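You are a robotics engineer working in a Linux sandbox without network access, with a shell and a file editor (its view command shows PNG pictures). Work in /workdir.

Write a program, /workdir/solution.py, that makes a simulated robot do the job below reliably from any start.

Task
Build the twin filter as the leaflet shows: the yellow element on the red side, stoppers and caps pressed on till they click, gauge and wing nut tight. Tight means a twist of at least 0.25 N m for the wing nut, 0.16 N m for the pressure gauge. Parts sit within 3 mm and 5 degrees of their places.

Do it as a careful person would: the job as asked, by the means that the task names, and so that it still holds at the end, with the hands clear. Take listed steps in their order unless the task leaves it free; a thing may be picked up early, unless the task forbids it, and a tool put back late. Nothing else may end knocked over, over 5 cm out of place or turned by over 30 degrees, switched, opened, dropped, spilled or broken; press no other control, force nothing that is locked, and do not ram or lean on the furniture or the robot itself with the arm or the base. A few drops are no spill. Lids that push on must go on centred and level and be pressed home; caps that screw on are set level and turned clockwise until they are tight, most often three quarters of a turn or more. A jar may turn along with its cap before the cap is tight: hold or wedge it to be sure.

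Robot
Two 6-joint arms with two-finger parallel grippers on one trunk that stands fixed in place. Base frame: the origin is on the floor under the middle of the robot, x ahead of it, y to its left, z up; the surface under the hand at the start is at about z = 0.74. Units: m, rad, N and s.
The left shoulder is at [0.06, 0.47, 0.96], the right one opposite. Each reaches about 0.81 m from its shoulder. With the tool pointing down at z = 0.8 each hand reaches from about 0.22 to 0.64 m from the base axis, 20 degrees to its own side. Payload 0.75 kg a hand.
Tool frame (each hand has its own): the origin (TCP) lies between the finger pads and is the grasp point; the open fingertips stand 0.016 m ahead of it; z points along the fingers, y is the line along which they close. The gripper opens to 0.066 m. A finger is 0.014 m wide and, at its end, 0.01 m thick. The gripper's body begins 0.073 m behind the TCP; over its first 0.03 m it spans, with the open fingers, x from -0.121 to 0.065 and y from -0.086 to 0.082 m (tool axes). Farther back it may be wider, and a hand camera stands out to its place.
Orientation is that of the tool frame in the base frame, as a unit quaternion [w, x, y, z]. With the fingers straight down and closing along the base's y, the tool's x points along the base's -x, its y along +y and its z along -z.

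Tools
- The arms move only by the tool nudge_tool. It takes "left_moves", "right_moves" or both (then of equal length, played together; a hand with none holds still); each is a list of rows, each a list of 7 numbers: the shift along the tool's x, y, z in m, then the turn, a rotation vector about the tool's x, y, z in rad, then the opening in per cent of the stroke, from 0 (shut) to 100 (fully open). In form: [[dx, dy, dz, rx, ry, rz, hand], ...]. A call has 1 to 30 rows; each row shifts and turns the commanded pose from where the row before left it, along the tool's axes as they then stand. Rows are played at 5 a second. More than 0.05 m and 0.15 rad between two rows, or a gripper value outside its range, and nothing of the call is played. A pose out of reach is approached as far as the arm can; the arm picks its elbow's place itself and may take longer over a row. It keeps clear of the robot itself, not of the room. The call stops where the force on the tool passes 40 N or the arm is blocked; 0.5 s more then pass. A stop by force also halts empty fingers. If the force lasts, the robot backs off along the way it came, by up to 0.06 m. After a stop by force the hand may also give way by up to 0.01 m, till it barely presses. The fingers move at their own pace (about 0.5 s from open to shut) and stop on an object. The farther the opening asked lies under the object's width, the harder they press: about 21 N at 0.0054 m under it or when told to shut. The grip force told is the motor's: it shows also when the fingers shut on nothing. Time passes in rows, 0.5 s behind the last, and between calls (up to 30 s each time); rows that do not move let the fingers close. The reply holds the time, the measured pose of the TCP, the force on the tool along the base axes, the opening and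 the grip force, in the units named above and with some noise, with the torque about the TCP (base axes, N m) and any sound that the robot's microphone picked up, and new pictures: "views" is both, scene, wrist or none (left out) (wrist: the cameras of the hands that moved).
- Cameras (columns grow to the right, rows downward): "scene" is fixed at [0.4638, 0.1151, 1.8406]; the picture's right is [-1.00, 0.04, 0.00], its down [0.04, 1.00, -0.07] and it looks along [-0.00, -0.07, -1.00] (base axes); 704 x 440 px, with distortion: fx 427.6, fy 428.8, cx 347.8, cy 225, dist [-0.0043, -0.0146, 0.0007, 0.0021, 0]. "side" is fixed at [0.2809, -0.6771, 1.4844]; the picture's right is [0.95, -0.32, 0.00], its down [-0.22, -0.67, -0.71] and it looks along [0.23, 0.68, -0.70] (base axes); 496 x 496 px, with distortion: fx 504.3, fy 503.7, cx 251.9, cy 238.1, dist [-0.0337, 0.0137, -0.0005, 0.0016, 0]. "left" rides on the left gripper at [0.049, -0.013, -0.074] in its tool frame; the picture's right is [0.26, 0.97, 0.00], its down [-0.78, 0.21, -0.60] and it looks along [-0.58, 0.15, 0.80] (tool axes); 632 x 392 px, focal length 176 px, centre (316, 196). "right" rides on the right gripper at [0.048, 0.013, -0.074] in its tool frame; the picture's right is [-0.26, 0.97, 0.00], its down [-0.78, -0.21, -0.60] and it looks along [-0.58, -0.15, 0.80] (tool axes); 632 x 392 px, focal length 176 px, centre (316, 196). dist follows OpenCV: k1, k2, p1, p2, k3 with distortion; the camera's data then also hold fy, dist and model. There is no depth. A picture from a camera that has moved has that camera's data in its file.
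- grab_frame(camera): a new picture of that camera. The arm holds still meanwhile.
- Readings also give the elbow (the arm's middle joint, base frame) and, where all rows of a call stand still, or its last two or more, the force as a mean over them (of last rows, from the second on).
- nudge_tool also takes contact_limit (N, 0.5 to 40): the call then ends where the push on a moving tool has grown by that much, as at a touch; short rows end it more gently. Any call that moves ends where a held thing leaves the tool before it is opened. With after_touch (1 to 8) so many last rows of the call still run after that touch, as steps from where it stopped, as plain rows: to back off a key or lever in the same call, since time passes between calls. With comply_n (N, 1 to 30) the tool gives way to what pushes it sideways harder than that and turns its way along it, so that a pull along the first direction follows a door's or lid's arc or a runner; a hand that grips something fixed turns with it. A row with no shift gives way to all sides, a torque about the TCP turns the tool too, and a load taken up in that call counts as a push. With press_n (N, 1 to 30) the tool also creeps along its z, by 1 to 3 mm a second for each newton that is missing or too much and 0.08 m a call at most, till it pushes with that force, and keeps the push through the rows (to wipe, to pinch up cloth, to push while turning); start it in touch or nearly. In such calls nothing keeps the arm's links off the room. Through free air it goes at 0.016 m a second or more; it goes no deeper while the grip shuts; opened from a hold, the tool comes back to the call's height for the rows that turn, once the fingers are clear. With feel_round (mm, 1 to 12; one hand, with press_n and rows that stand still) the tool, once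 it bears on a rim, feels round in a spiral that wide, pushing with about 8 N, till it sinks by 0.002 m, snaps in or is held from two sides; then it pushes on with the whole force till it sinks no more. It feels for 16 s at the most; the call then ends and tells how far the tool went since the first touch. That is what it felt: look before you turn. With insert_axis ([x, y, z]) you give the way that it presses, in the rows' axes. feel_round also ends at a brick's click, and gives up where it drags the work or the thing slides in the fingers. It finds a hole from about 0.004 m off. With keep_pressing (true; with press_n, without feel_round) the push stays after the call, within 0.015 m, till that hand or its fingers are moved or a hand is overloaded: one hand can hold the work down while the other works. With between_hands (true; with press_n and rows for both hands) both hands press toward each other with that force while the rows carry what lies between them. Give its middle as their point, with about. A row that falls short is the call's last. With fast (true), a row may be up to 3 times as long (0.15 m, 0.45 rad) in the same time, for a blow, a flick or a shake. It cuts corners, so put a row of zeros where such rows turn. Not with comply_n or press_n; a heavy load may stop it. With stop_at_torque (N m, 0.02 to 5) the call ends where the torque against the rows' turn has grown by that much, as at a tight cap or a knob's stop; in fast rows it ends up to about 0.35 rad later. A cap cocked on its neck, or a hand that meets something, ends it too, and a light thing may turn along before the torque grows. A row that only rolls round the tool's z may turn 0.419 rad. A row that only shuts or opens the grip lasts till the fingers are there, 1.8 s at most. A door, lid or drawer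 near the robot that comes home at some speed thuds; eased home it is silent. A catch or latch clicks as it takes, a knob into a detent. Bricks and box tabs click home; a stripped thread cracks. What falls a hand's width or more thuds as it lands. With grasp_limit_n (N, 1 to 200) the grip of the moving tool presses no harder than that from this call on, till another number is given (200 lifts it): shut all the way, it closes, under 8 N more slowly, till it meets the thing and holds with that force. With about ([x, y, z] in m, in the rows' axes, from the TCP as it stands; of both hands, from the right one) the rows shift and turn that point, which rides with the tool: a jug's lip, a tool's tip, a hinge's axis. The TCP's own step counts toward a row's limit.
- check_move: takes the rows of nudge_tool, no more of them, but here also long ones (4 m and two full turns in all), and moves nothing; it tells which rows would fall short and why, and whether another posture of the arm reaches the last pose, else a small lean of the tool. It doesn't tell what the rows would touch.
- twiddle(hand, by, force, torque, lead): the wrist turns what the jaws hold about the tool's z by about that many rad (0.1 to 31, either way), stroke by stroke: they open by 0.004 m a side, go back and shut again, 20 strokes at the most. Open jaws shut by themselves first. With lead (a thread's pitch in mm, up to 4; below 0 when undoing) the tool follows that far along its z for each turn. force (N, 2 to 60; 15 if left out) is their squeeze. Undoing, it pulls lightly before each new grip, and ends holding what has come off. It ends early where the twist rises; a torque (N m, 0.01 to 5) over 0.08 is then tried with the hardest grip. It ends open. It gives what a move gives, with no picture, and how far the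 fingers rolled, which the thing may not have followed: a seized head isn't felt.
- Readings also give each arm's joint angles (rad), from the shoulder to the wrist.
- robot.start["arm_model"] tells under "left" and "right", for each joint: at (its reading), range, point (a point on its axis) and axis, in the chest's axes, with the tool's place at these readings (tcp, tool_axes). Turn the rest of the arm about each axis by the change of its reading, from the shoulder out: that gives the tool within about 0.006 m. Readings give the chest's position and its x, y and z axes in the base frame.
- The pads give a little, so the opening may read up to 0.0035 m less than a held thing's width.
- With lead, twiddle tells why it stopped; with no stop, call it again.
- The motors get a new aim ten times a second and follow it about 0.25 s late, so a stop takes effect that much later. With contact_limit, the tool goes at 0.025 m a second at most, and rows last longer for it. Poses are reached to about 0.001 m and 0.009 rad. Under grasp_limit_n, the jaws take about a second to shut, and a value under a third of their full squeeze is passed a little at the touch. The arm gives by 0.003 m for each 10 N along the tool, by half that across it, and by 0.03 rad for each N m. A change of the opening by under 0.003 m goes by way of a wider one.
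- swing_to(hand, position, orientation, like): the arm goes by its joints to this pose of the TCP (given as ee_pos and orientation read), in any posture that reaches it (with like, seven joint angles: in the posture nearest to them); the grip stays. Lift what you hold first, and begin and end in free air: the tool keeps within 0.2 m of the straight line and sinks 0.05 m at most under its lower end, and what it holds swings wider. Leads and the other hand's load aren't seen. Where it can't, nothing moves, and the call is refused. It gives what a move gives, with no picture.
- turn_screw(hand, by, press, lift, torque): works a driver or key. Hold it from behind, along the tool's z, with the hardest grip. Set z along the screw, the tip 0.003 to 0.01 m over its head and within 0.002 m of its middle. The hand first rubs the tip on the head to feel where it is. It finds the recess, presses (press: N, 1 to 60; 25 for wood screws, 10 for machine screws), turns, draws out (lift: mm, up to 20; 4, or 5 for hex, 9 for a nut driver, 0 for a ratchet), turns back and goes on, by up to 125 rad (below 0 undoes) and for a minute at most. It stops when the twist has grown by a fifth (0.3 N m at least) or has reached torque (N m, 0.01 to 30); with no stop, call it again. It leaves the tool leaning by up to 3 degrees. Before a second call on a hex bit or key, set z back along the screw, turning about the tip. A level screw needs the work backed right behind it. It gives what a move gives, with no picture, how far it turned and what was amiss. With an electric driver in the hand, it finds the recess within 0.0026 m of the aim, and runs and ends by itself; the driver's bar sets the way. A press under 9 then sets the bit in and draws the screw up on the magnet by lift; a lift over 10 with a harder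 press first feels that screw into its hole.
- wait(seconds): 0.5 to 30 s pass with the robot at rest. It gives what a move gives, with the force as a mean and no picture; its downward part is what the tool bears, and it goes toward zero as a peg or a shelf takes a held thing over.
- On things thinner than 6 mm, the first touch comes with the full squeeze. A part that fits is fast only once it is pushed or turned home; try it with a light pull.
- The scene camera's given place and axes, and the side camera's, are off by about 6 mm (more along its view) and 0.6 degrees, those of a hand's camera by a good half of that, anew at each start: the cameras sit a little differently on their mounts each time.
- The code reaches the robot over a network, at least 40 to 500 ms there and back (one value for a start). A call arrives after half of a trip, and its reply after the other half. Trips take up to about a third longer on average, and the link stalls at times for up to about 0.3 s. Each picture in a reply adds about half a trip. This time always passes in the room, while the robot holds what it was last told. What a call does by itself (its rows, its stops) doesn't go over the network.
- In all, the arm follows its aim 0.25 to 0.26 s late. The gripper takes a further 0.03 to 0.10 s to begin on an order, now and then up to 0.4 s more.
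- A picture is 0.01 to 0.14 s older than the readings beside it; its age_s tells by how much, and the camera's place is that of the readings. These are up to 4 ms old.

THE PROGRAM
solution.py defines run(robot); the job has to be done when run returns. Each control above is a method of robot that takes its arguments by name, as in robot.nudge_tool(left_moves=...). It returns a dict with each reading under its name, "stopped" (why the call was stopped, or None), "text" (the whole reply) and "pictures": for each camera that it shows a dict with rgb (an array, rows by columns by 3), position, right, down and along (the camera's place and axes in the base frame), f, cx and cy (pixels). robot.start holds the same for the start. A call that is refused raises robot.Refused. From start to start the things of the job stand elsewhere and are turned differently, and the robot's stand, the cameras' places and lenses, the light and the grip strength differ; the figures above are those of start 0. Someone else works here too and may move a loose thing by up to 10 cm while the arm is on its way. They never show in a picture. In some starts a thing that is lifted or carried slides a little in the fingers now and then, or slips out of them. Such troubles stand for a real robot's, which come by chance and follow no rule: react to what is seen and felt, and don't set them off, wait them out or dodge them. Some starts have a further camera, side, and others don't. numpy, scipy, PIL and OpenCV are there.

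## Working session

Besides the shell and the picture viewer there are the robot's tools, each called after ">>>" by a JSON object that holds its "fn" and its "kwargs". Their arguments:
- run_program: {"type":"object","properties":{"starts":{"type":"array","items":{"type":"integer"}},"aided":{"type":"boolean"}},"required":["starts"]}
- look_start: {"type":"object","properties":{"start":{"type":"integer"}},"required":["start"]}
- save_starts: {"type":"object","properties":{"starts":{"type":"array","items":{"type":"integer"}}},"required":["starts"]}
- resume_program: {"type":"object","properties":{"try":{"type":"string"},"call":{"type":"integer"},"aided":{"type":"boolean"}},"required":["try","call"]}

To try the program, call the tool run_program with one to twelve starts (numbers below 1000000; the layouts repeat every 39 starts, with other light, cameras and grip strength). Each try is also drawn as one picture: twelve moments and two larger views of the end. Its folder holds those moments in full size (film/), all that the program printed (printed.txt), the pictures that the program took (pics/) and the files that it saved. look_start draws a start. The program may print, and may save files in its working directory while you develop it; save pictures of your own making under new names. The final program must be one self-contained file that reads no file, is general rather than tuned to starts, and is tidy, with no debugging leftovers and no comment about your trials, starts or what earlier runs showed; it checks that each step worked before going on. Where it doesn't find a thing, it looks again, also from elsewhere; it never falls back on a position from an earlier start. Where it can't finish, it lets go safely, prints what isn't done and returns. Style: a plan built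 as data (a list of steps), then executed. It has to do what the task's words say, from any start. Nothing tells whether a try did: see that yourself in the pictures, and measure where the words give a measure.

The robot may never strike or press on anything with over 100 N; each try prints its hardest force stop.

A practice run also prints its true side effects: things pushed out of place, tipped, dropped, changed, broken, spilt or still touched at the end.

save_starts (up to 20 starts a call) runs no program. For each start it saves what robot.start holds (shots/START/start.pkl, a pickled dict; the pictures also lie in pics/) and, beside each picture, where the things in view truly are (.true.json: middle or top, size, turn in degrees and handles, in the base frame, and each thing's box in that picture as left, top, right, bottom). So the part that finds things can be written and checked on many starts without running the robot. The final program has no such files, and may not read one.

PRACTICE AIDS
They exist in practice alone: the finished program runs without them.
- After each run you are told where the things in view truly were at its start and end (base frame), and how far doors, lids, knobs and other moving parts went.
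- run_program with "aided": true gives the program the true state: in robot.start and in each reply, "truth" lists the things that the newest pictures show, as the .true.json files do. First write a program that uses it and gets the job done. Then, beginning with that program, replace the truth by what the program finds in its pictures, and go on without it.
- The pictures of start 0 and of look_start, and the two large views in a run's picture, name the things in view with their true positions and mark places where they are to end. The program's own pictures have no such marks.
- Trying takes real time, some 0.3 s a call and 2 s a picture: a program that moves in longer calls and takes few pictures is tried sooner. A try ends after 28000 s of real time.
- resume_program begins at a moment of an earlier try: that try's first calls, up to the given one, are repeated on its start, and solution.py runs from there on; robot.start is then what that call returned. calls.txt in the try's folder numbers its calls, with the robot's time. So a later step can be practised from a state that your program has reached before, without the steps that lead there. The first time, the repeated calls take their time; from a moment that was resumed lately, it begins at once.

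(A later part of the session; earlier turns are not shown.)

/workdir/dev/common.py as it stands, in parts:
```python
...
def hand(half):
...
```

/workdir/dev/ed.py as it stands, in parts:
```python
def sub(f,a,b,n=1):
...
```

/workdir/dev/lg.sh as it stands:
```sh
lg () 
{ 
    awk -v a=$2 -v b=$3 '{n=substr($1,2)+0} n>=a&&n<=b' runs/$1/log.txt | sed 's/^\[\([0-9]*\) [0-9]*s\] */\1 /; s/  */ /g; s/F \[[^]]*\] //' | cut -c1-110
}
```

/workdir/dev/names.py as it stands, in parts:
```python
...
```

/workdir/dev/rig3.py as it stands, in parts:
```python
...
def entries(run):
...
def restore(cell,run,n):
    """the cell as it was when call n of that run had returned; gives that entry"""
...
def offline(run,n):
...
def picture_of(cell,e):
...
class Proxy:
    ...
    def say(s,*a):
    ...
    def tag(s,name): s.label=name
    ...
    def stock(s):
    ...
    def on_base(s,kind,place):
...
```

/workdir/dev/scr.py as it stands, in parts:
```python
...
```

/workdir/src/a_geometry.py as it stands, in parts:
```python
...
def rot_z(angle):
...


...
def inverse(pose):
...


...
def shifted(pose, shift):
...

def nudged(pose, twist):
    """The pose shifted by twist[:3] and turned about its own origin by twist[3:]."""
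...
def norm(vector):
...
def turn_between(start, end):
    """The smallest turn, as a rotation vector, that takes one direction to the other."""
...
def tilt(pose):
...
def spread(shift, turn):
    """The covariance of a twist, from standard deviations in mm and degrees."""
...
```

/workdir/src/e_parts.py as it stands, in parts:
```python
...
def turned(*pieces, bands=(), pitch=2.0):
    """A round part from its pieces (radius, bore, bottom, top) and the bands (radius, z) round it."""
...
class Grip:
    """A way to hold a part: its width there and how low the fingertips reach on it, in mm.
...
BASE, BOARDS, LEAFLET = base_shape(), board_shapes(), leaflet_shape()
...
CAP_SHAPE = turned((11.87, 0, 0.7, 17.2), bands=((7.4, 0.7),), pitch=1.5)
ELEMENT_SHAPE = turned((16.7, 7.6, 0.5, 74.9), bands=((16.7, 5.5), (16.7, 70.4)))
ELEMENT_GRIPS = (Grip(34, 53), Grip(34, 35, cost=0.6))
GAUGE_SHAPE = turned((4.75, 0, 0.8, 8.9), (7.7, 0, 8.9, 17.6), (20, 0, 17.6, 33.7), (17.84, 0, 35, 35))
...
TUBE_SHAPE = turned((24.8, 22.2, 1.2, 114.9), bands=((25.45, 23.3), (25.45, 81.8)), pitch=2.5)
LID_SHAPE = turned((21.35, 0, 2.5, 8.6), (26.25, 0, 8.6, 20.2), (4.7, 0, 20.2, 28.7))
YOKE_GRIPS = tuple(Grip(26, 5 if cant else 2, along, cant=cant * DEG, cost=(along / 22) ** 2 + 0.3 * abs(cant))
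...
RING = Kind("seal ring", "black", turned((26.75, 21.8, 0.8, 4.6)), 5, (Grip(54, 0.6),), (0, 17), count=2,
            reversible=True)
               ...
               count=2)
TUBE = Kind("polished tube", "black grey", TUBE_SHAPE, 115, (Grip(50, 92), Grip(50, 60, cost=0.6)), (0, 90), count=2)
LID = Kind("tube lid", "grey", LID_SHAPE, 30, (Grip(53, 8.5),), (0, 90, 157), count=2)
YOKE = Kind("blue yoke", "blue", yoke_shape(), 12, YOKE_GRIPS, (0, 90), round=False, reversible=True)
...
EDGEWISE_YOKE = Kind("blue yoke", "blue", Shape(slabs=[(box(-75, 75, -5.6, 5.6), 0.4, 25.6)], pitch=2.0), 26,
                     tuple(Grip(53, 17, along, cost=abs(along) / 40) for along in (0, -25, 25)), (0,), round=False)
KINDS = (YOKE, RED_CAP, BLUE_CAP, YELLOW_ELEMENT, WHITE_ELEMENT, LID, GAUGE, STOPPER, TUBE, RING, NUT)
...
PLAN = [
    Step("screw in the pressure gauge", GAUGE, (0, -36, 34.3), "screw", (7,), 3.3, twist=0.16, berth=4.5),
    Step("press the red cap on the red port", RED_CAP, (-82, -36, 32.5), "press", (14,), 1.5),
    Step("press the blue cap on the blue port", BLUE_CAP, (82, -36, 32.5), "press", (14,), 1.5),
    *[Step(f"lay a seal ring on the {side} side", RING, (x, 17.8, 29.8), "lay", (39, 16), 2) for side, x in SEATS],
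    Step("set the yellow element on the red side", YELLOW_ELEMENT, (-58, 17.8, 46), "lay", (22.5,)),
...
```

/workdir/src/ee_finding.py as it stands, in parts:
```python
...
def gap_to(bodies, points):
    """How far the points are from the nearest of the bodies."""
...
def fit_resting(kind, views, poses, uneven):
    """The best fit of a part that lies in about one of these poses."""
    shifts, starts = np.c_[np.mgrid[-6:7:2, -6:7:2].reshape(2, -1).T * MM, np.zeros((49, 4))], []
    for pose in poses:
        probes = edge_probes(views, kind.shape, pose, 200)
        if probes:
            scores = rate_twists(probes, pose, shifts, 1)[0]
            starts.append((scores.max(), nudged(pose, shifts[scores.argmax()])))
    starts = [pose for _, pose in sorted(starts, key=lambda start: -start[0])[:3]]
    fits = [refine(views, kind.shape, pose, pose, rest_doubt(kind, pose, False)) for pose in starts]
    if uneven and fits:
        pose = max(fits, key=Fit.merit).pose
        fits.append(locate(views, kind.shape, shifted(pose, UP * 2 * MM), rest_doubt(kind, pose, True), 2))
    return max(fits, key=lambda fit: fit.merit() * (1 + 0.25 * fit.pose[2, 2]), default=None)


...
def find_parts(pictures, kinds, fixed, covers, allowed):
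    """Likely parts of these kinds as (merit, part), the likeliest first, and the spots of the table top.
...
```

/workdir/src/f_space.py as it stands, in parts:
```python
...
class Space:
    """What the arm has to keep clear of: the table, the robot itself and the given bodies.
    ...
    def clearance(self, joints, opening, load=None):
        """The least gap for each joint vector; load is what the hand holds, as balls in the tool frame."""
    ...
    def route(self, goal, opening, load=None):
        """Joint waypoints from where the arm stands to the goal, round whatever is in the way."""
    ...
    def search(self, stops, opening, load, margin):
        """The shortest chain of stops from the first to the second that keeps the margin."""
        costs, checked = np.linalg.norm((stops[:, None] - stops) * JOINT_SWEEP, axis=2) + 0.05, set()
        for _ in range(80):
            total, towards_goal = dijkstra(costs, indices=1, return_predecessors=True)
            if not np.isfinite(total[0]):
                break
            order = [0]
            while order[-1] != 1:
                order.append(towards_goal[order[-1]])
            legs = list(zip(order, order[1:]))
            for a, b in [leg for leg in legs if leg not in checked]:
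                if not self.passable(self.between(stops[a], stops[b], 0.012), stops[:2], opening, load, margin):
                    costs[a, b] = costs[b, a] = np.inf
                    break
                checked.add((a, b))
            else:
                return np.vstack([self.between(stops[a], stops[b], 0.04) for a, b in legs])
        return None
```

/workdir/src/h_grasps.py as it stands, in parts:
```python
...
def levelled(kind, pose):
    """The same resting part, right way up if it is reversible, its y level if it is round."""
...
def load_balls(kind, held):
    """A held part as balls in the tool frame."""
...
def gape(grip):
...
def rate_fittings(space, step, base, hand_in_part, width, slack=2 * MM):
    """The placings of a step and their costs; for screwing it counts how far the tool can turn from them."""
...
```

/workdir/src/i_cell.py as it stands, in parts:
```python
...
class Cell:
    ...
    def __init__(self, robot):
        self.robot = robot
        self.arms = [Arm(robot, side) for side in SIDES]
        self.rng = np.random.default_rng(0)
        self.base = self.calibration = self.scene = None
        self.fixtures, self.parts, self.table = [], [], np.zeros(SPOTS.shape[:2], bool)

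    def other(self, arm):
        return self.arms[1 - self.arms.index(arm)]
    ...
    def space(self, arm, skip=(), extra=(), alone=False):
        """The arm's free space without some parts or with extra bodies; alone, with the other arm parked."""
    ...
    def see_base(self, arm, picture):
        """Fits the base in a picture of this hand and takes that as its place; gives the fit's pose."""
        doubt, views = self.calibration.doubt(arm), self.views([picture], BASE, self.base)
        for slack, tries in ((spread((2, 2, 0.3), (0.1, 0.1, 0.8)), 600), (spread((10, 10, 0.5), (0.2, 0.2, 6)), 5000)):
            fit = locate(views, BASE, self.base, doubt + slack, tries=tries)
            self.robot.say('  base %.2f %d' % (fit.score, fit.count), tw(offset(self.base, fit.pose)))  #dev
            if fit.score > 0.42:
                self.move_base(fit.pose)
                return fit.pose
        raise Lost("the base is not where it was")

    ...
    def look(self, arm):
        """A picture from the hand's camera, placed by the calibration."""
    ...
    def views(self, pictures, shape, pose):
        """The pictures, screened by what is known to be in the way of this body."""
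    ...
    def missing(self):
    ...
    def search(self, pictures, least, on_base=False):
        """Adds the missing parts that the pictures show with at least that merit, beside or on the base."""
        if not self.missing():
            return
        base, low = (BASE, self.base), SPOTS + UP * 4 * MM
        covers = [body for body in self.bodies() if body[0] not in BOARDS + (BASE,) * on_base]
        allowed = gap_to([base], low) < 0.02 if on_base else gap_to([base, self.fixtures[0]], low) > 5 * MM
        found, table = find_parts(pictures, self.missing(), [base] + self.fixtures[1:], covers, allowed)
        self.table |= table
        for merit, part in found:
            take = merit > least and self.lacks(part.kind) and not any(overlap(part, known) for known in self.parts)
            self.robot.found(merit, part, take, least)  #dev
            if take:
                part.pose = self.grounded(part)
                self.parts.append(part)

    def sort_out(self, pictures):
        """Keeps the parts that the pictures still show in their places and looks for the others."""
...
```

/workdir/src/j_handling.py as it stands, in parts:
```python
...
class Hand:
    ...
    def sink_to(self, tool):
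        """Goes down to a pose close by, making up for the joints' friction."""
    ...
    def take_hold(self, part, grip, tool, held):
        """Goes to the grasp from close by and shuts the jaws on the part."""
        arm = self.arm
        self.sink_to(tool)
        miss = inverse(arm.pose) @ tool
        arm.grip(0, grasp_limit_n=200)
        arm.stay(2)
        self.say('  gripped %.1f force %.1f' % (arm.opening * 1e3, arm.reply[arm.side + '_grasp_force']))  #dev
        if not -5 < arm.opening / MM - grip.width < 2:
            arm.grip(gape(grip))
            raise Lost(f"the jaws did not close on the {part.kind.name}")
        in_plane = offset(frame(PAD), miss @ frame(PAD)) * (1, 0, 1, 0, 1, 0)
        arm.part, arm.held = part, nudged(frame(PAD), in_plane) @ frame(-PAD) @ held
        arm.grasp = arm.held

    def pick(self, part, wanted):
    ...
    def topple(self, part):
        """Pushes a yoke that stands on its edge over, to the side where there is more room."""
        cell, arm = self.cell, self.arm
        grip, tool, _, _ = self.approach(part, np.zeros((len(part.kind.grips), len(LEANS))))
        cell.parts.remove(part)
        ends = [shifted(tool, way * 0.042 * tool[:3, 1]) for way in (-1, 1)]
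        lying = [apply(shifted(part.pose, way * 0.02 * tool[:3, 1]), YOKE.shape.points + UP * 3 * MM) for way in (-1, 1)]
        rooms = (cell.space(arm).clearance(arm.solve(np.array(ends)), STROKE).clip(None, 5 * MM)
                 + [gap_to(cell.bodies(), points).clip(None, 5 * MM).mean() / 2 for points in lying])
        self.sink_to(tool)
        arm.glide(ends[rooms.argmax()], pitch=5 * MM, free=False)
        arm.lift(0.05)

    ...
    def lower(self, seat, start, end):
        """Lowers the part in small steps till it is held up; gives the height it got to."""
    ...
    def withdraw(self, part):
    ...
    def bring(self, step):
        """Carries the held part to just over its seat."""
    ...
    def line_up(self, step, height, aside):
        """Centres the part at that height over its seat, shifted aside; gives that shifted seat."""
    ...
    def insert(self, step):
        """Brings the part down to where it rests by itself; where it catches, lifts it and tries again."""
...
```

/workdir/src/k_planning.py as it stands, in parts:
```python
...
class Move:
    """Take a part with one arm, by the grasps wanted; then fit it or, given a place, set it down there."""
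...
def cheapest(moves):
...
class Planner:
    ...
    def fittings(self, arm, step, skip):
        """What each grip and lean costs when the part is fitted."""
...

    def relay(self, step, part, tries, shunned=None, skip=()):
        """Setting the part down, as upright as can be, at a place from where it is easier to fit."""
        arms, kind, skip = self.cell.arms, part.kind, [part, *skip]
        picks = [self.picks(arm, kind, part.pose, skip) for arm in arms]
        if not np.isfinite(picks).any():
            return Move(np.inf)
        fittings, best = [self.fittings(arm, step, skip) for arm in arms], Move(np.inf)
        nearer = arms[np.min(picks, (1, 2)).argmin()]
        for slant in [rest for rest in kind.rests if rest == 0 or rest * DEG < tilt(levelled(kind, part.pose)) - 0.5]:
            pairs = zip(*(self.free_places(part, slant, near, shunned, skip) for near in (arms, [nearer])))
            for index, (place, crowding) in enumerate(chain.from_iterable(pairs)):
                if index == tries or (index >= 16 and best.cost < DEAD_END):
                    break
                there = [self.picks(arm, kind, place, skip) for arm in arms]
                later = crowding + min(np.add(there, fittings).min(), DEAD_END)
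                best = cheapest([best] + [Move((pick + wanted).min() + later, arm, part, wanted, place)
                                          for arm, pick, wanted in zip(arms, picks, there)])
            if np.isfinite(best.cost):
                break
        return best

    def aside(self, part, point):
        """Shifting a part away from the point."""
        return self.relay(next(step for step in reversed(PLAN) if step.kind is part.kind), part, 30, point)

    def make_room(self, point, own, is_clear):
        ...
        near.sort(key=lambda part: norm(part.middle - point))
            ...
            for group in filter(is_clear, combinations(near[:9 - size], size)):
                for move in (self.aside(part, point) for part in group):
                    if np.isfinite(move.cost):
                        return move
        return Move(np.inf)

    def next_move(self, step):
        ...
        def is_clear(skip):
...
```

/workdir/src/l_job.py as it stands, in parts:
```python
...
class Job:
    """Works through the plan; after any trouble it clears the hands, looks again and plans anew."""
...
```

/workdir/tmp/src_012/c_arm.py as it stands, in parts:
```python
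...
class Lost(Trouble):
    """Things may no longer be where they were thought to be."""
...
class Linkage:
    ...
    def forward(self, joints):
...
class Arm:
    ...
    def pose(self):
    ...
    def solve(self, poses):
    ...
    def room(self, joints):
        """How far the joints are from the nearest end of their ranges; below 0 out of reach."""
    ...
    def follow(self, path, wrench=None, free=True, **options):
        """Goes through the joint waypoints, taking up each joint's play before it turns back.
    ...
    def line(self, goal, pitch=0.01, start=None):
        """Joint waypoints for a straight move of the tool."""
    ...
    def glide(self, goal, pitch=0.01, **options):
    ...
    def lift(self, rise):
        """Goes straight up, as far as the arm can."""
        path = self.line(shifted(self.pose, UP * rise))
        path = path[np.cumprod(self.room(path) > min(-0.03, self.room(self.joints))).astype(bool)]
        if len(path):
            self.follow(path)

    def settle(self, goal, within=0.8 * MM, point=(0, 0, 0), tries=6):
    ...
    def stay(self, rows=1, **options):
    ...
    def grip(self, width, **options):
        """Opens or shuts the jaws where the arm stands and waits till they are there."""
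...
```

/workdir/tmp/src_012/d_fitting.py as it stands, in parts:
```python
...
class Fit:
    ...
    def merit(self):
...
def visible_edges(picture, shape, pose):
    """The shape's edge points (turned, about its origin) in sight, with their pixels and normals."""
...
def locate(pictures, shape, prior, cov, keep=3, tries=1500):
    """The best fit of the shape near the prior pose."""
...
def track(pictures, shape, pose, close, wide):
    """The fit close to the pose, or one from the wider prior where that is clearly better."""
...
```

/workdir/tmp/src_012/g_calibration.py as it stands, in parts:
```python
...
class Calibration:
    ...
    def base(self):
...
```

```bash
cd /workdir; for s in 27 18; do python dev/scr.py 013_start$s gauge | tail -6 | cut -c1-150; python dev/scr.py 013_start$s nut | tail -7 | cut -c1-150; done; for s in 2 12 18 24 27 35; do echo $s $(python dev/scr.py 013_start$s gauge | wc -l) $(python dev/scr.py 013_start$s nut | wc -l); done; ls runs/013_start27
```

```text
163 right 40 cost -3.1 l 30 |s0.78 yaw-0. h1.6 g38.5: 6 4 2 3 12 13 11 19 13 16 16 16
184 right 40 cost -2.7 l 30 |s0.75 yaw-0. h0.8 g38.6: 7 3 5 11 14 11 12 18 20 16 15 11
205 right 40 cost -3.2 l 30 |s0.79 yaw-0. h0.2 g38.6: 8 5 3 7 10 11 12 15 18 15 16 13
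227 right 40 cost -2.3 l 30 |s0.76 yaw-0. h0.3 g38.5: 7 9 13 13 19 21 18 16 15
245 right 40 cost -1.8 l 30 |s0.76 yaw0. h-0.1 g38.8: 19 28 40 73 52
260 right 40 cost -12.9 l 30 |s0.75 yaw-0. h-0.5 g38.4: 86 71
1231 left 48 cost -5.8 l 0 |s0.78 yaw-0. h3.1 g46.9: 7 2 5 6 4 4
1247 left 48 cost -5.8 l 0 |s0.75 yaw0.3 h2.8 g46.7: 5 7 7 3 6 10
1263 left 48 cost -5.8 l 0 |s0.76 yaw0.2 h2.3 g46.9: 7 7 5 7 5 6 3 10 9 5 7 6 5 3 5 5 3 6
1291 left 48 cost -5.8 l 0 |s0.76 yaw-0. h1.7 g46.7: 10 7 5 6 9 10 9 6 7 4 7 7 4 6 7 11 10 9
1319 left 48 cost -5.8 l 0 |s0.75 yaw0.6 h0.9 g47.0: 11 13 20 27 32 39 37 43 42
1338 left 18 cost -15.3 l 0 |s0.70 yaw1.1 h1.0 g16.9: 41 45 57 62
1351 left 18 cost -15.4 l 0 |s0.68 yaw28.4 h0.6 g17.4: -1 15 46 54 54
262 right 40 cost -1.4 l 30 |s0.85 yaw0. h0.6 g38.3: 16 2 15 10 6 9 5 5
279 right 40 cost -1.5 l 20 |s0.84 yaw-0. h0.4 g38.1: 7 5 10 4 4 1 0
295 right 40 cost -1.6 l 20 |s0.82 yaw0. h0.1 g38.4: 5 6 5 6 2 -2
310 right 40 cost -1.5 l 20 |s0.81 yaw0. h-0.1 g38.7: -9 0 17 15 29 70
326 right 40 cost -11.5 l 20 |s0.79 yaw-0. h-0.3 g38.5: 90 52
337 right 40 cost -11.6 l 40 |s0.85 yaw0. h0.0 g38.4: 62 60
1031 right 48 cost -5.8 l 0 |s0.71 yaw0. h3.6 g46.9: 8 6 7 8 4 4
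1049 right 48 cost -5.8 l 0 |s0.74 yaw0.2 h3.3 g47.1: 7 8 7 8 7 7
1065 right 48 cost -5.8 l 0 |s0.71 yaw0. h2.5 g47.0: 7 5 5 5 3 8
1081 right 48 cost -5.8 l 0 |s0.72 yaw0.2 h1.9 g46.7: 2 3 6 6 2 12 6 5 7 7 7 1 10 5 6 4 8 4
1109 right 48 cost -5.8 l 0 |s0.71 yaw0.3 h1.0 g46.7: 6 7 6 5 5 3 9 6 7 8 5 6 4 7 5 11 8 9
1137 right 48 cost -5.8 l 0 |s0.72 yaw0.5 h1.0 g46.9: 14 16 18 24 39 34 37 44 49
1156 right 18 cost -15.3 l 0 |s0.66 yaw1.7 h0.9 g16.8: 15 8 35 39 48 60 48 50 51
2 12 15
12 25 14
18 19 14
24 8 14
27 11 15
35 12 26
calls.txt
film
film.png
log.pkl
log.txt
pics
printed.txt
solution.py
state.pkl
```

```bash
cd /workdir; cat > tmp/e5.py <<'E'
import sys; sys.path[:0]=['/workdir/dev','/workdir/src']
from rig3 import *
np.set_printoptions(precision=3,suppress=True)
job,e=offline('013_start24',368);c=job.cell;a=c.arms[1];h=job.hands[a]
step=PLAN[3];space=c.space(a)
tools,costs=rate_fittings(space,step,c.base,inverse(a.held),a.opening,2*MM)
goal=a.solve(shifted(tools[costs.argmin()],UP*(step.mouths[0]+12)*MM));load=load_balls(a.part.kind,a.held)
print(a.joints,goal,space.clearance(np.array([a.joints,goal]),a.opening,load),space.clearance(np.array([a.joints,goal]),a.opening),a.room(goal),costs.min())
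for dz in (0,5,10,20,30,40,60,100,140,180):
    j=a.solve(np.array([shifted(a.pose,UP*dz*MM),shifted(a.linkage.forward(goal),UP*dz*MM)]));print(dz,space.clearance(j,a.opening,load)*1e3,a.room(j))
E
python tmp/e5.py
```

```text
[1.109 0.753 1.396 0.083 1.141 0.483] [0.765 0.236 2.072 0.223 0.796 1.674] [0.011 0.011] [0.011 0.011] 0.7146683129655883 0.5228914265896815
0 [10.845 11.111] [0.409 0.715]
5 [15.824 11.111] [0.419 0.73 ]
10 [20.824 11.111] [0.428 0.746]
20 [26.241 11.111] [0.446 0.777]
30 [26.241 11.111] [0.464 0.808]
40 [26.241 12.262] [0.481 0.84 ]
60 [26.414 17.433] [0.513 0.904]
100 [35.014 25.2  ] [0.568 1.008]
140 [40. 40.] [0.611 0.879]
180 [40. 40.] [0.524 0.75 ]
```

```bash
cd /workdir; cat >> tmp/e5.py <<'E'
import f_space,time
orig=Space.passable;N=[0]
def cnt(*a,**k): N[0]+=1;return orig(*a,**k)
Space.passable=cnt
src=open('src/f_space.py').read()
for lim in (80,200,600):
    ns={};exec(src.replace('range(80)',f'range({lim})'),ns);S=ns['Space'];o=S.passable
    def cnt(*a,o=o,**k): N[0]+=1;return o(*a,**k)
    S.passable=cnt;sp=c.space(a);sp.__class__=S;N[0]=0;t=time.process_time()
    try: p=sp.route(goal,a.opening,load);print(lim,len(p),N,sp.clearance(p,a.opening,load).min(),time.process_time()-t)
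    except Exception as x: print(lim,x,N,time.process_time()-t)
E
python tmp/e5.py | tail -3
```

```text
80 the right arm finds no free way [282] 1.8005560950000001
200 27 [184] 0.011110828437925317 1.44300345
600 27 [184] 0.011110828437925317 1.4383067800000005
```

```bash
cd /workdir; cat dev/ed.py; cat > dev/probe4.py <<'E'
"""ring release probe"""
import rig3
from rig3 import *
import l_job
STEP=PLAN[3]
def fit(job,hand,step):
    cell,arm,P=job.cell,hand.arm,job.cell.robot;rng=np.random.default_rng(int(abs(cell.base[0,3])*1e6));part=arm.part
    while job.cycles<10:
        size=(0,0.8,0,1.3,0,1.8,0.8,2.4,1.3,1.8)[job.cycles];job.cycles+=1
        hand.bring(step)
        seat=hand.line_up(step,43*MM,np.zeros(3));hand.lower(seat,39*MM,22*MM)
        aside=rot_z(rng.uniform(0,6.3))[:,0]*size*MM
        seat=shifted(hand.line_up(step,16.5*MM,aside),-aside)
        now=arm.pose@arm.held;e=(now-seat)[:3,3]*1e3;et=arm.pose[:3,:3].T@(e*(1,1,0));tl=norm(turn_between(now[:3,2],seat[:3,2]))/DEG
        part.pose,part.cov=seat,spread(2,1);arm.part=None
        arm.grip(arm.opening+11*MM);arm.stay(2)
        hand.withdraw(part);P.tag('inspect')
        pic=cell.look(arm);P.tag('');base=cell.see_base(arm,pic);pose=base@step.seat
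        P.say('RELEASE',arm.side,'lean %.0f'%(180-tilt(arm.pose)/DEG),'err %.1f'%norm(e[:2]),'tool',et.round(1)[:2],'h %.1f'%e[2],'tilt %.1f'%tl,'->',P.on_base(RING,step.place))
        f,off=track(cell.views([pic],RING.shape,pose),RING.shape,pose,spread(1,(1,1,.1)),spread((3,3,6),(12,12,.1)))
        part.pose,part.cov=f.pose,f.cov+spread(1,1)
        if job.cycles<10: hand.pick(part,job.planner.fittings(arm,step,[part]))
def main(robot):
    Job.cycles=0;Job.fit=fit;Job.left_to_do=lambda job:[STEP] if job.cycles<10 else []
    rig3.main(robot)
E
python - <<'E'
import sys; sys.path.insert(0,'dev')
from ed import sub
sub('src/f_space.py','for _ in range(80):','for _ in range(250):')
sub('src/c_arm.py','''        """Goes straight up, as far as the arm can."""
        path = self.line(shifted(self.pose, UP * rise))
        path = path[np.cumprod(self.room(path) > min(-0.03, self.room(self.joints))).astype(bool)]
        if len(path):
            self.follow(path)
''','''        """Goes straight up, as far as the arm can; a shoulder that sticks is asked again."""
        goal = shifted(self.pose, UP * rise)
        for _ in range(3):
            path = self.line(goal)
            path = path[np.cumprod(self.room(path) > min(-0.03, self.room(self.joints))).astype(bool)]
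            if len(path):
                self.follow(path)
            if self.pose[2, 3] > goal[2, 3] - 8 * MM:
                return
''')
E
cat > solution.py <<'E'
import sys; sys.path[:0]=['/workdir/dev','/workdir/src']
import probe4
def run(robot): probe4.main(robot)
E
python -c "
import sys; sys.path[:0]=['dev','src']
import probe4"
```

```text
def sub(f,a,b,n=1):
    p='/workdir/src/'+f;s=open(p).read();assert s.count(a)>=1,(f,a);assert n!=1 or s.count(a)==1,(f,a,s.count(a));open(p,'w').write(s.replace(a,b))
Traceback (most recent call last):
  File "<stdin>", line 3, in <module>
  File "/workdir/dev/ed.py", line 2, in sub
    p='/workdir/src/'+f;s=open(p).read();assert s.count(a)>=1,(f,a);assert n!=1 or s.count(a)==1,(f,a,s.count(a));open(p,'w').write(s.replace(a,b))
                          ~~~~^^^
FileNotFoundError: [Errno 2] No such file or directory: '/workdir/src/src/f_space.py'
```

```bash
cd /workdir; python - <<'E'
import sys; sys.path.insert(0,'dev')
from ed import sub
sub('f_space.py','for _ in range(80):','for _ in range(250):')
sub('c_arm.py','''        """Goes straight up, as far as the arm can."""
        path = self.line(shifted(self.pose, UP * rise))
        path = path[np.cumprod(self.room(path) > min(-0.03, self.room(self.joints))).astype(bool)]
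        if len(path):
            self.follow(path)
''','''        """Goes straight up, as far as the arm can; a shoulder that sticks is asked again."""
        goal = shifted(self.pose, UP * rise)
        for _ in range(3):
            path = self.line(goal)
            path = path[np.cumprod(self.room(path) > min(-0.03, self.room(self.joints))).astype(bool)]
            if len(path):
                self.follow(path)
            if self.pose[2, 3] > goal[2, 3] - 8 * MM:
                return
''')
E
source dev/lg.sh; lg 013_start37 0 640 | grep -E "MOVE|TROUBLE|blue port cap|blue yoke|STOCK" | sed 's/press the blue cap on the blue port/bluecap/; s/array//' | cut -c1-100 | head -30; lg 013_start9 0 400 | grep -E "MOVE|TROUBLE|red port cap|blue yoke|STOCK" | cut -c1-100 | head -8
```

```text
60 found blue port cap 0.75 [ 650. -284. 747.] tilt 2 true-est [-92. 26. 2.] tilt 1 WRONG
60 found blue yoke 0.74 [ 585. -272. 749.] tilt 1 true-est [ 1. 0. 11.] tilt 11 WRONG
60 STOCK missing []
60 MOVE screw in the pressure gauge | right pressure gauge cost 3.4 cpu 39
62 weak blue yoke 0.12 151/316 None true-est [ 1. 0. 11.] tilt 11 WRONG
62 TROUBLE the blue yoke seems to have moved
82 weak blue port cap 0.39 162/110 None true-est [-92. 26. 0.] tilt 1 WRONG
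82 STOCK missing []
82 MOVE screw in the pressure gauge | right pressure gauge cost 3.4 cpu 42
292 MOVE press the red cap on the red port | right red port cap cost 2.6 cpu 49
332 MOVE bluecap | right tube lid cost 2.2 ('to', ([ 584., -548.])) cpu 55
334 TROUBLE the tube lid is not where it was
355 STOCK missing []
355 MOVE bluecap | right tube lid cost 1.9 ('to', ([ 564., -540.])) cpu 66
381 MOVE bluecap | right polished tube cost 2.6 ('to', ([ 572., -436.])) cpu 
385 weak blue port cap 0.40 50/110 None true-est [-92. 27. 0.] tilt 1 WRONG
405 MOVE bluecap | right polished tube cost 2.3 ('to', ([ 572., -436.])) cpu 
429 MOVE bluecap | right polished tube cost 2.5 ('to', ([ 584., -448.])) cpu 
431 weak blue port cap 0.34 35/110 None true-est [-92. 27. 0.] tilt 0 WRONG
455 MOVE bluecap | right polished tube cost 2.3 ('to', ([ 592., -444.])) cpu 
481 MOVE bluecap | right polished tube cost 2.4 ('to', ([ 588., -444.])) cpu 
504 MOVE bluecap | right polished tube cost 2.3 ('to', ([ 580., -440.])) cpu 
530 MOVE bluecap | right polished tube cost 2.4 ('to', ([ 560., -444.])) cpu 
532 weak blue port cap 0.38 45/110 None true-est [-92. 27. 0.] tilt 0 WRONG
554 MOVE bluecap | right polished tube cost 2.3 ('to', ([ 568., -436.])) cpu 
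578 MOVE bluecap | right polished tube cost 2.4 ('to', ([ 560., -444.])) cpu 
601 MOVE bluecap | right polished tube cost 2.3 ('to', ([ 572., -436.])) cpu 
58 found blue yoke 1.04 [ 545. -350. 749.] tilt 4 true-est [-4. -2. 8.] tilt 8
58 found red port cap 0.96 [342. -45. 769.] tilt 18 true-est [ 198. -249. -20.] tilt 0 WRONG
58 STOCK missing []
58 MOVE screw in the pressure gauge | right pressure gauge cost 3.3 cpu 44
256 MOVE press the red cap on the red port | right red port cap cost 1.5 cpu 52
270 TROUBLE the jaws did not close on the red port cap
292 STOCK missing []
292 MOVE press the red cap on the red port | right red port cap cost 1.3 cpu 55
```

```bash
cd /workdir; cat > dev/stock.py <<'E'
"""python dev/stock.py run[:k] ... : redo the k-th stock taking offline"""
from rig3 import *
def stocks(run):
    G=[];cur=[]
    for e in entries(run):
        if e['tag'] in('overview','scene2') and e['reply'].get('pictures'):
            cur.append(e)
            if e['tag']=='scene2': G.append(cur);cur=[]
    return G
class Rec(Quiet):
    def __init__(s,start,truth,tb): s.start=start;s.truth=truth;s.tb=tb;s.out=[]
    near_truth=Proxy.near_truth
    def found(s,merit,part,take,least):
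        if take: s.out.append((part.kind.name,'%.2f'%merit,(part.middle*1e3).round().tolist(),'tilt %.0f'%(tilt(part.pose)/DEG),s.near_truth(part)))
def redo(run,k=0):
    E=stocks(run)[k];truth=E[-1]['reply'].get('truth') or [];tb=next((t for t in truth if t['name']=='filter base'),None)
    R=Rec(next(entries(run))['reply'],truth,tb);job=Job(R);R.cell=job.cell;restore(job.cell,run,E[-1]['n'])
    pics=[picture_of(job.cell,e) for e in E];t=time.process_time();job.cell.sort_out(pics);return job,R,pics,time.process_time()-t
if __name__=='__main__':
    for a in sys.argv[1:]:
        run,_,k=a.partition(':');job,R,_,t=redo(run,int(k or 0))
        print(a,'%.0fs'%t,'missing',[k.name for k in job.cell.missing()],'least %s'%min([o[1] for o in R.out]+['9']))
        for o in R.out:
            if 'WRONG' in o[-1] or 'yoke' in o[0] or k: print('   ',*o)
E
python - <<'E'
import sys; sys.path.insert(0,'dev')
from ed import sub
sub('ee_finding.py','''    """The best fit of a part that lies in about one of these poses."""''','''    """The best fit of a part that lies in about one of these poses; a yoke may also be propped up at one end."""''')
sub('ee_finding.py','''    return max(fits, key=lambda fit: fit.merit() * (1 + 0.25''','''    if kind is YOKE and fits:
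        pose = max(fits, key=Fit.merit).pose
        doubt = spread((8, 8, 4), (3, 3, 3))
        fits += [locate(views, kind.shape, nudged(pose, np.r_[UP * 9 * MM, pose[:3, 1] * slope * DEG]), doubt, 2)
                 for slope in (-9, 9)]
    return max(fits, key=lambda fit: fit.merit() * (1 + 0.25''')
E
cd dev; python stock.py 013_start37 013_start9 013_start24 013_start2
```

```text
013_start37 20s missing [] least 0.74
    blue yoke 1.02 [586.0, -272.0, 759.0] tilt 11 true-est [-0.  1.  1.] tilt 11
013_start9 18s missing [] least 0.83
    blue yoke 1.17 [543.0, -350.0, 758.0] tilt 10 true-est [-2. -2. -1.] tilt 8
013_start24 15s missing [] least 0.81
    blue yoke 1.19 [538.0, -342.0, 752.0] tilt 1 true-est [-3. -3.  1.] tilt 90
013_start2 16s missing [] least 0.83
    blue yoke 1.07 [327.0, -211.0, 764.0] tilt 17 true-est [ 3. -1.  1.] tilt 16
```

```bash
cd /workdir; python - <<'E'
import sys; sys.path.insert(0,'dev')
from ed import sub
sub('i_cell.py','''        allowed = gap_to([base], low) < 0.02 if on_base else gap_to([base, self.fixtures[0]], low) > 5 * MM
        found, table = find_parts(pictures, self.missing(), [base] + self.fixtures[1:], covers, allowed)
''','''        allowed = gap_to([base], low) < 0.02 if on_base else gap_to([base, self.fixtures[0]], low) > 5 * MM
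        for step in PLAN:
            if step.kind.shape is CAP_SHAPE:
                allowed &= np.linalg.norm((SPOTS - (self.base @ step.seat)[:3, 3])[..., :2], axis=2) > 0.022
        found, table = find_parts(pictures, kinds, [base] + self.fixtures[1:], covers, allowed)
''')
sub('i_cell.py','''        """Adds the missing parts that the pictures show with at least that merit, beside or on the base."""
        if not self.missing():
            return
''','''        """Adds the missing parts that the pictures show with at least that merit, beside or on the base.

        Only a part that has been in a hand can have fallen on the base; the ports there look like caps.
        """
        kinds = [kind for kind in self.missing() if kind in self.handled or not on_base]
        if not kinds:
            return
''')
sub('i_cell.py','''        self.fixtures, self.parts, self.table = [], [], np.zeros(SPOTS.shape[:2], bool)
''','''        self.fixtures, self.parts, self.table = [], [], np.zeros(SPOTS.shape[:2], bool)
        self.handled = set()
''')
sub('i_cell.py','''        """Fits the base in a picture of this hand and takes that as its place; gives the fit's pose."""
        doubt, views = self.calibration.doubt(arm), self.views([picture], BASE, self.base)
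''','''        """Fits the base in a picture of this hand, if it is in view, and takes that as its place; gives its pose."""
        doubt, views = self.calibration.doubt(arm), self.views([picture], BASE, self.base)
        if len(visible_edges(views[0], BASE, self.base)[0]) < 25:
            return self.base
''')
sub('j_handling.py','''            arm.grip(gape(grip))
            raise Lost(f"the jaws did not close on the {part.kind.name}")
''','''            arm.grip(gape(grip))
            raise Lost(f"the jaws did not close on the {part.kind.name}")
        self.cell.handled.add(part.kind)
''')
sub('j_handling.py','''        self.sink_to(tool)
        arm.glide(ends[rooms.argmax()], pitch=5 * MM, free=False)
        arm.lift(0.05)
''','''        self.sink_to(tool)
        push_over = (ends[rooms.argmax()] - tool)[:3, 3]
        for share, rise in ((0.55, 0), (1, 12)):
            arm.glide(shifted(tool, share * push_over + UP * rise * MM), pitch=5 * MM, free=False)
        arm.lift(0.04)
''')
sub('j_handling.py','''"""Pushes a yoke that stands on its edge over, to the side where there is more room."""''','''"""Tips a yoke that stands on its edge over with a rising push, to the side where there is more room."""''')
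sub('j_handling.py','way * 0.042 * tool','way * 0.045 * tool')
sub('e_parts.py','Grip(53, 17, along','Grip(53, 14, along')
sub('e_parts.py','(Grip(50, 92), Grip(50, 60, cost=0.6)), (0, 90), count=2)','TUBE_GRIPS, (0, 90), count=2)')
sub('e_parts.py','''LID_SHAPE = turned(''','''TUBE_GRIPS = (Grip(50, 92), Grip(50, 60, cost=0.6), Grip(50, 15, cost=4))
LID_SHAPE = turned(''')
sub('e_parts.py','ELEMENT_GRIPS = (Grip(34, 53), Grip(34, 35, cost=0.6))','ELEMENT_GRIPS = (Grip(34, 53), Grip(34, 35, cost=0.6), Grip(34, 8, cost=4))')
sub('k_planning.py','''    def relay(self, step, part, tries, shunned=None, skip=()):
        """Setting the part down, as upright as can be, at a place from where it is easier to fit."""''','''    def relay(self, step, part, tries, shunned=None, skip=(), suits=None):
        """Setting the part down, as upright as can be, at a place that suits and from where it is easier to fit."""''')
sub('k_planning.py','''        for slant in [rest for rest in kind.rests if rest == 0 or rest * DEG < tilt(levelled(kind, part.pose)) - 0.5]:
''','''        for slant in [rest for rest in kind.rests if rest * DEG < tilt(levelled(kind, part.pose)) + 0.6 and (kind is not RING or not rest)]:
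''')
sub('k_planning.py','''                best = cheapest([best] + [Move((pick + wanted).min() + later, arm, part, wanted, place)
                                          for arm, pick, wanted in zip(arms, picks, there)])
''','''                move = cheapest(Move((pick + wanted).min() + later, arm, part, wanted, place)
                                for arm, pick, wanted in zip(arms, picks, there))
                if move.cost < best.cost and (suits is None or suits(place)):
                    best = move
''')
sub('k_planning.py','''    def aside(self, part, point):
        """Shifting a part away from the point."""
        return self.relay(next(step for step in reversed(PLAN) if step.kind is part.kind), part, 30, point)
''','''    def aside(self, part, point, others=(), is_clear=None):
        """Shifting a part away from the point, to where is_clear holds once the others are gone too."""
        def suits(place):
            home, part.pose = part.pose, place
            clear = is_clear is None or is_clear(others)
            part.pose = home
            return clear

        return self.relay(next(step for step in reversed(PLAN) if step.kind is part.kind), part, 40, point, suits=suits)
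''')
sub('k_planning.py','''                for move in (self.aside(part, point) for part in group):
                    if np.isfinite(move.cost):
''','''                for part in group:
                    move = self.aside(part, point, [other for other in group if other is not part], is_clear)
                    if np.isfinite(move.cost):
''')
E
cat > tmp/e4.py <<'E'
import sys; sys.path[:0]=['/workdir/dev','/workdir/src']
from rig3 import *
job,e=offline('013_start29',804);c=job.cell;pl=job.planner
for k in range(4):
    t=time.process_time();m=pl.next_move(PLAN[10]);print(m.cost,m.arm and m.arm.side,m.part and m.part.kind.name,None if m.place is None else ((m.place[:3,3]*1e3).round(),tilt(m.place)/DEG),'%.0fs'%(time.process_time()-t))
    if m.place is None: break
    m.part.pose=m.place
E
python tmp/e4.py; cd dev; python - <<'E'
from stock import *
for r in ('013_start37','013_start9'):
    job,R,_,t=redo(r);print([o for o in R.out if 'cap' in o[0]])
    for st in PLAN[1:3]:
        m=job.planner.next_move(st);print(m.cost,m.arm and m.arm.side,m.part and m.part.kind.name,None if m.place is None else (m.place[:3,3]*1e3).round())
E
```

```text
12.077598070607657 left polished tube (array([522., 462., 766.]), 90.0) 19s
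2.0039027897315704 left polished tube None 1s
[('red port cap', '1.06', [637.0, -177.0, 749.0], 'tilt 1', 'true-est [ 0.  1. -0.] tilt 0'), ('blue port cap', '0.74', [557.0, -258.0, 749.0], 'tilt 2', 'true-est [0. 0. 0.] tilt 1')]
2.6264728072898684 right red port cap None
2.9110229348751053 right blue yoke [ 580. -556.  740.]
[('blue port cap', '1.37', [296.0, -540.0, 749.0], 'tilt 1', 'true-est [-3.  0. -0.] tilt 0'), ('red port cap', '0.94', [542.0, -292.0, 750.0], 'tilt 1', 'true-est [-2. -2. -1.] tilt 0')]
3.508368304705947 right blue yoke [ 420. -560.  740.]
0.9263104636536482 right blue port cap None
```

```bash
cd /workdir; python - <<'E'
import sys; sys.path.insert(0,'dev')
from ed import sub
sub('k_planning.py','''if rest * DEG < tilt(levelled(kind, part.pose)) + 0.6 and (kind is not RING or not rest)]:''','''if rest == 0 or 30 < rest < tilt(levelled(kind, part.pose)) / DEG + 35]:''')
E
python dev/names.py; cat solution.py
```

```text
unused []
import sys; sys.path[:0]=['/workdir/dev','/workdir/src']
import probe4
def run(robot): probe4.main(robot)
```

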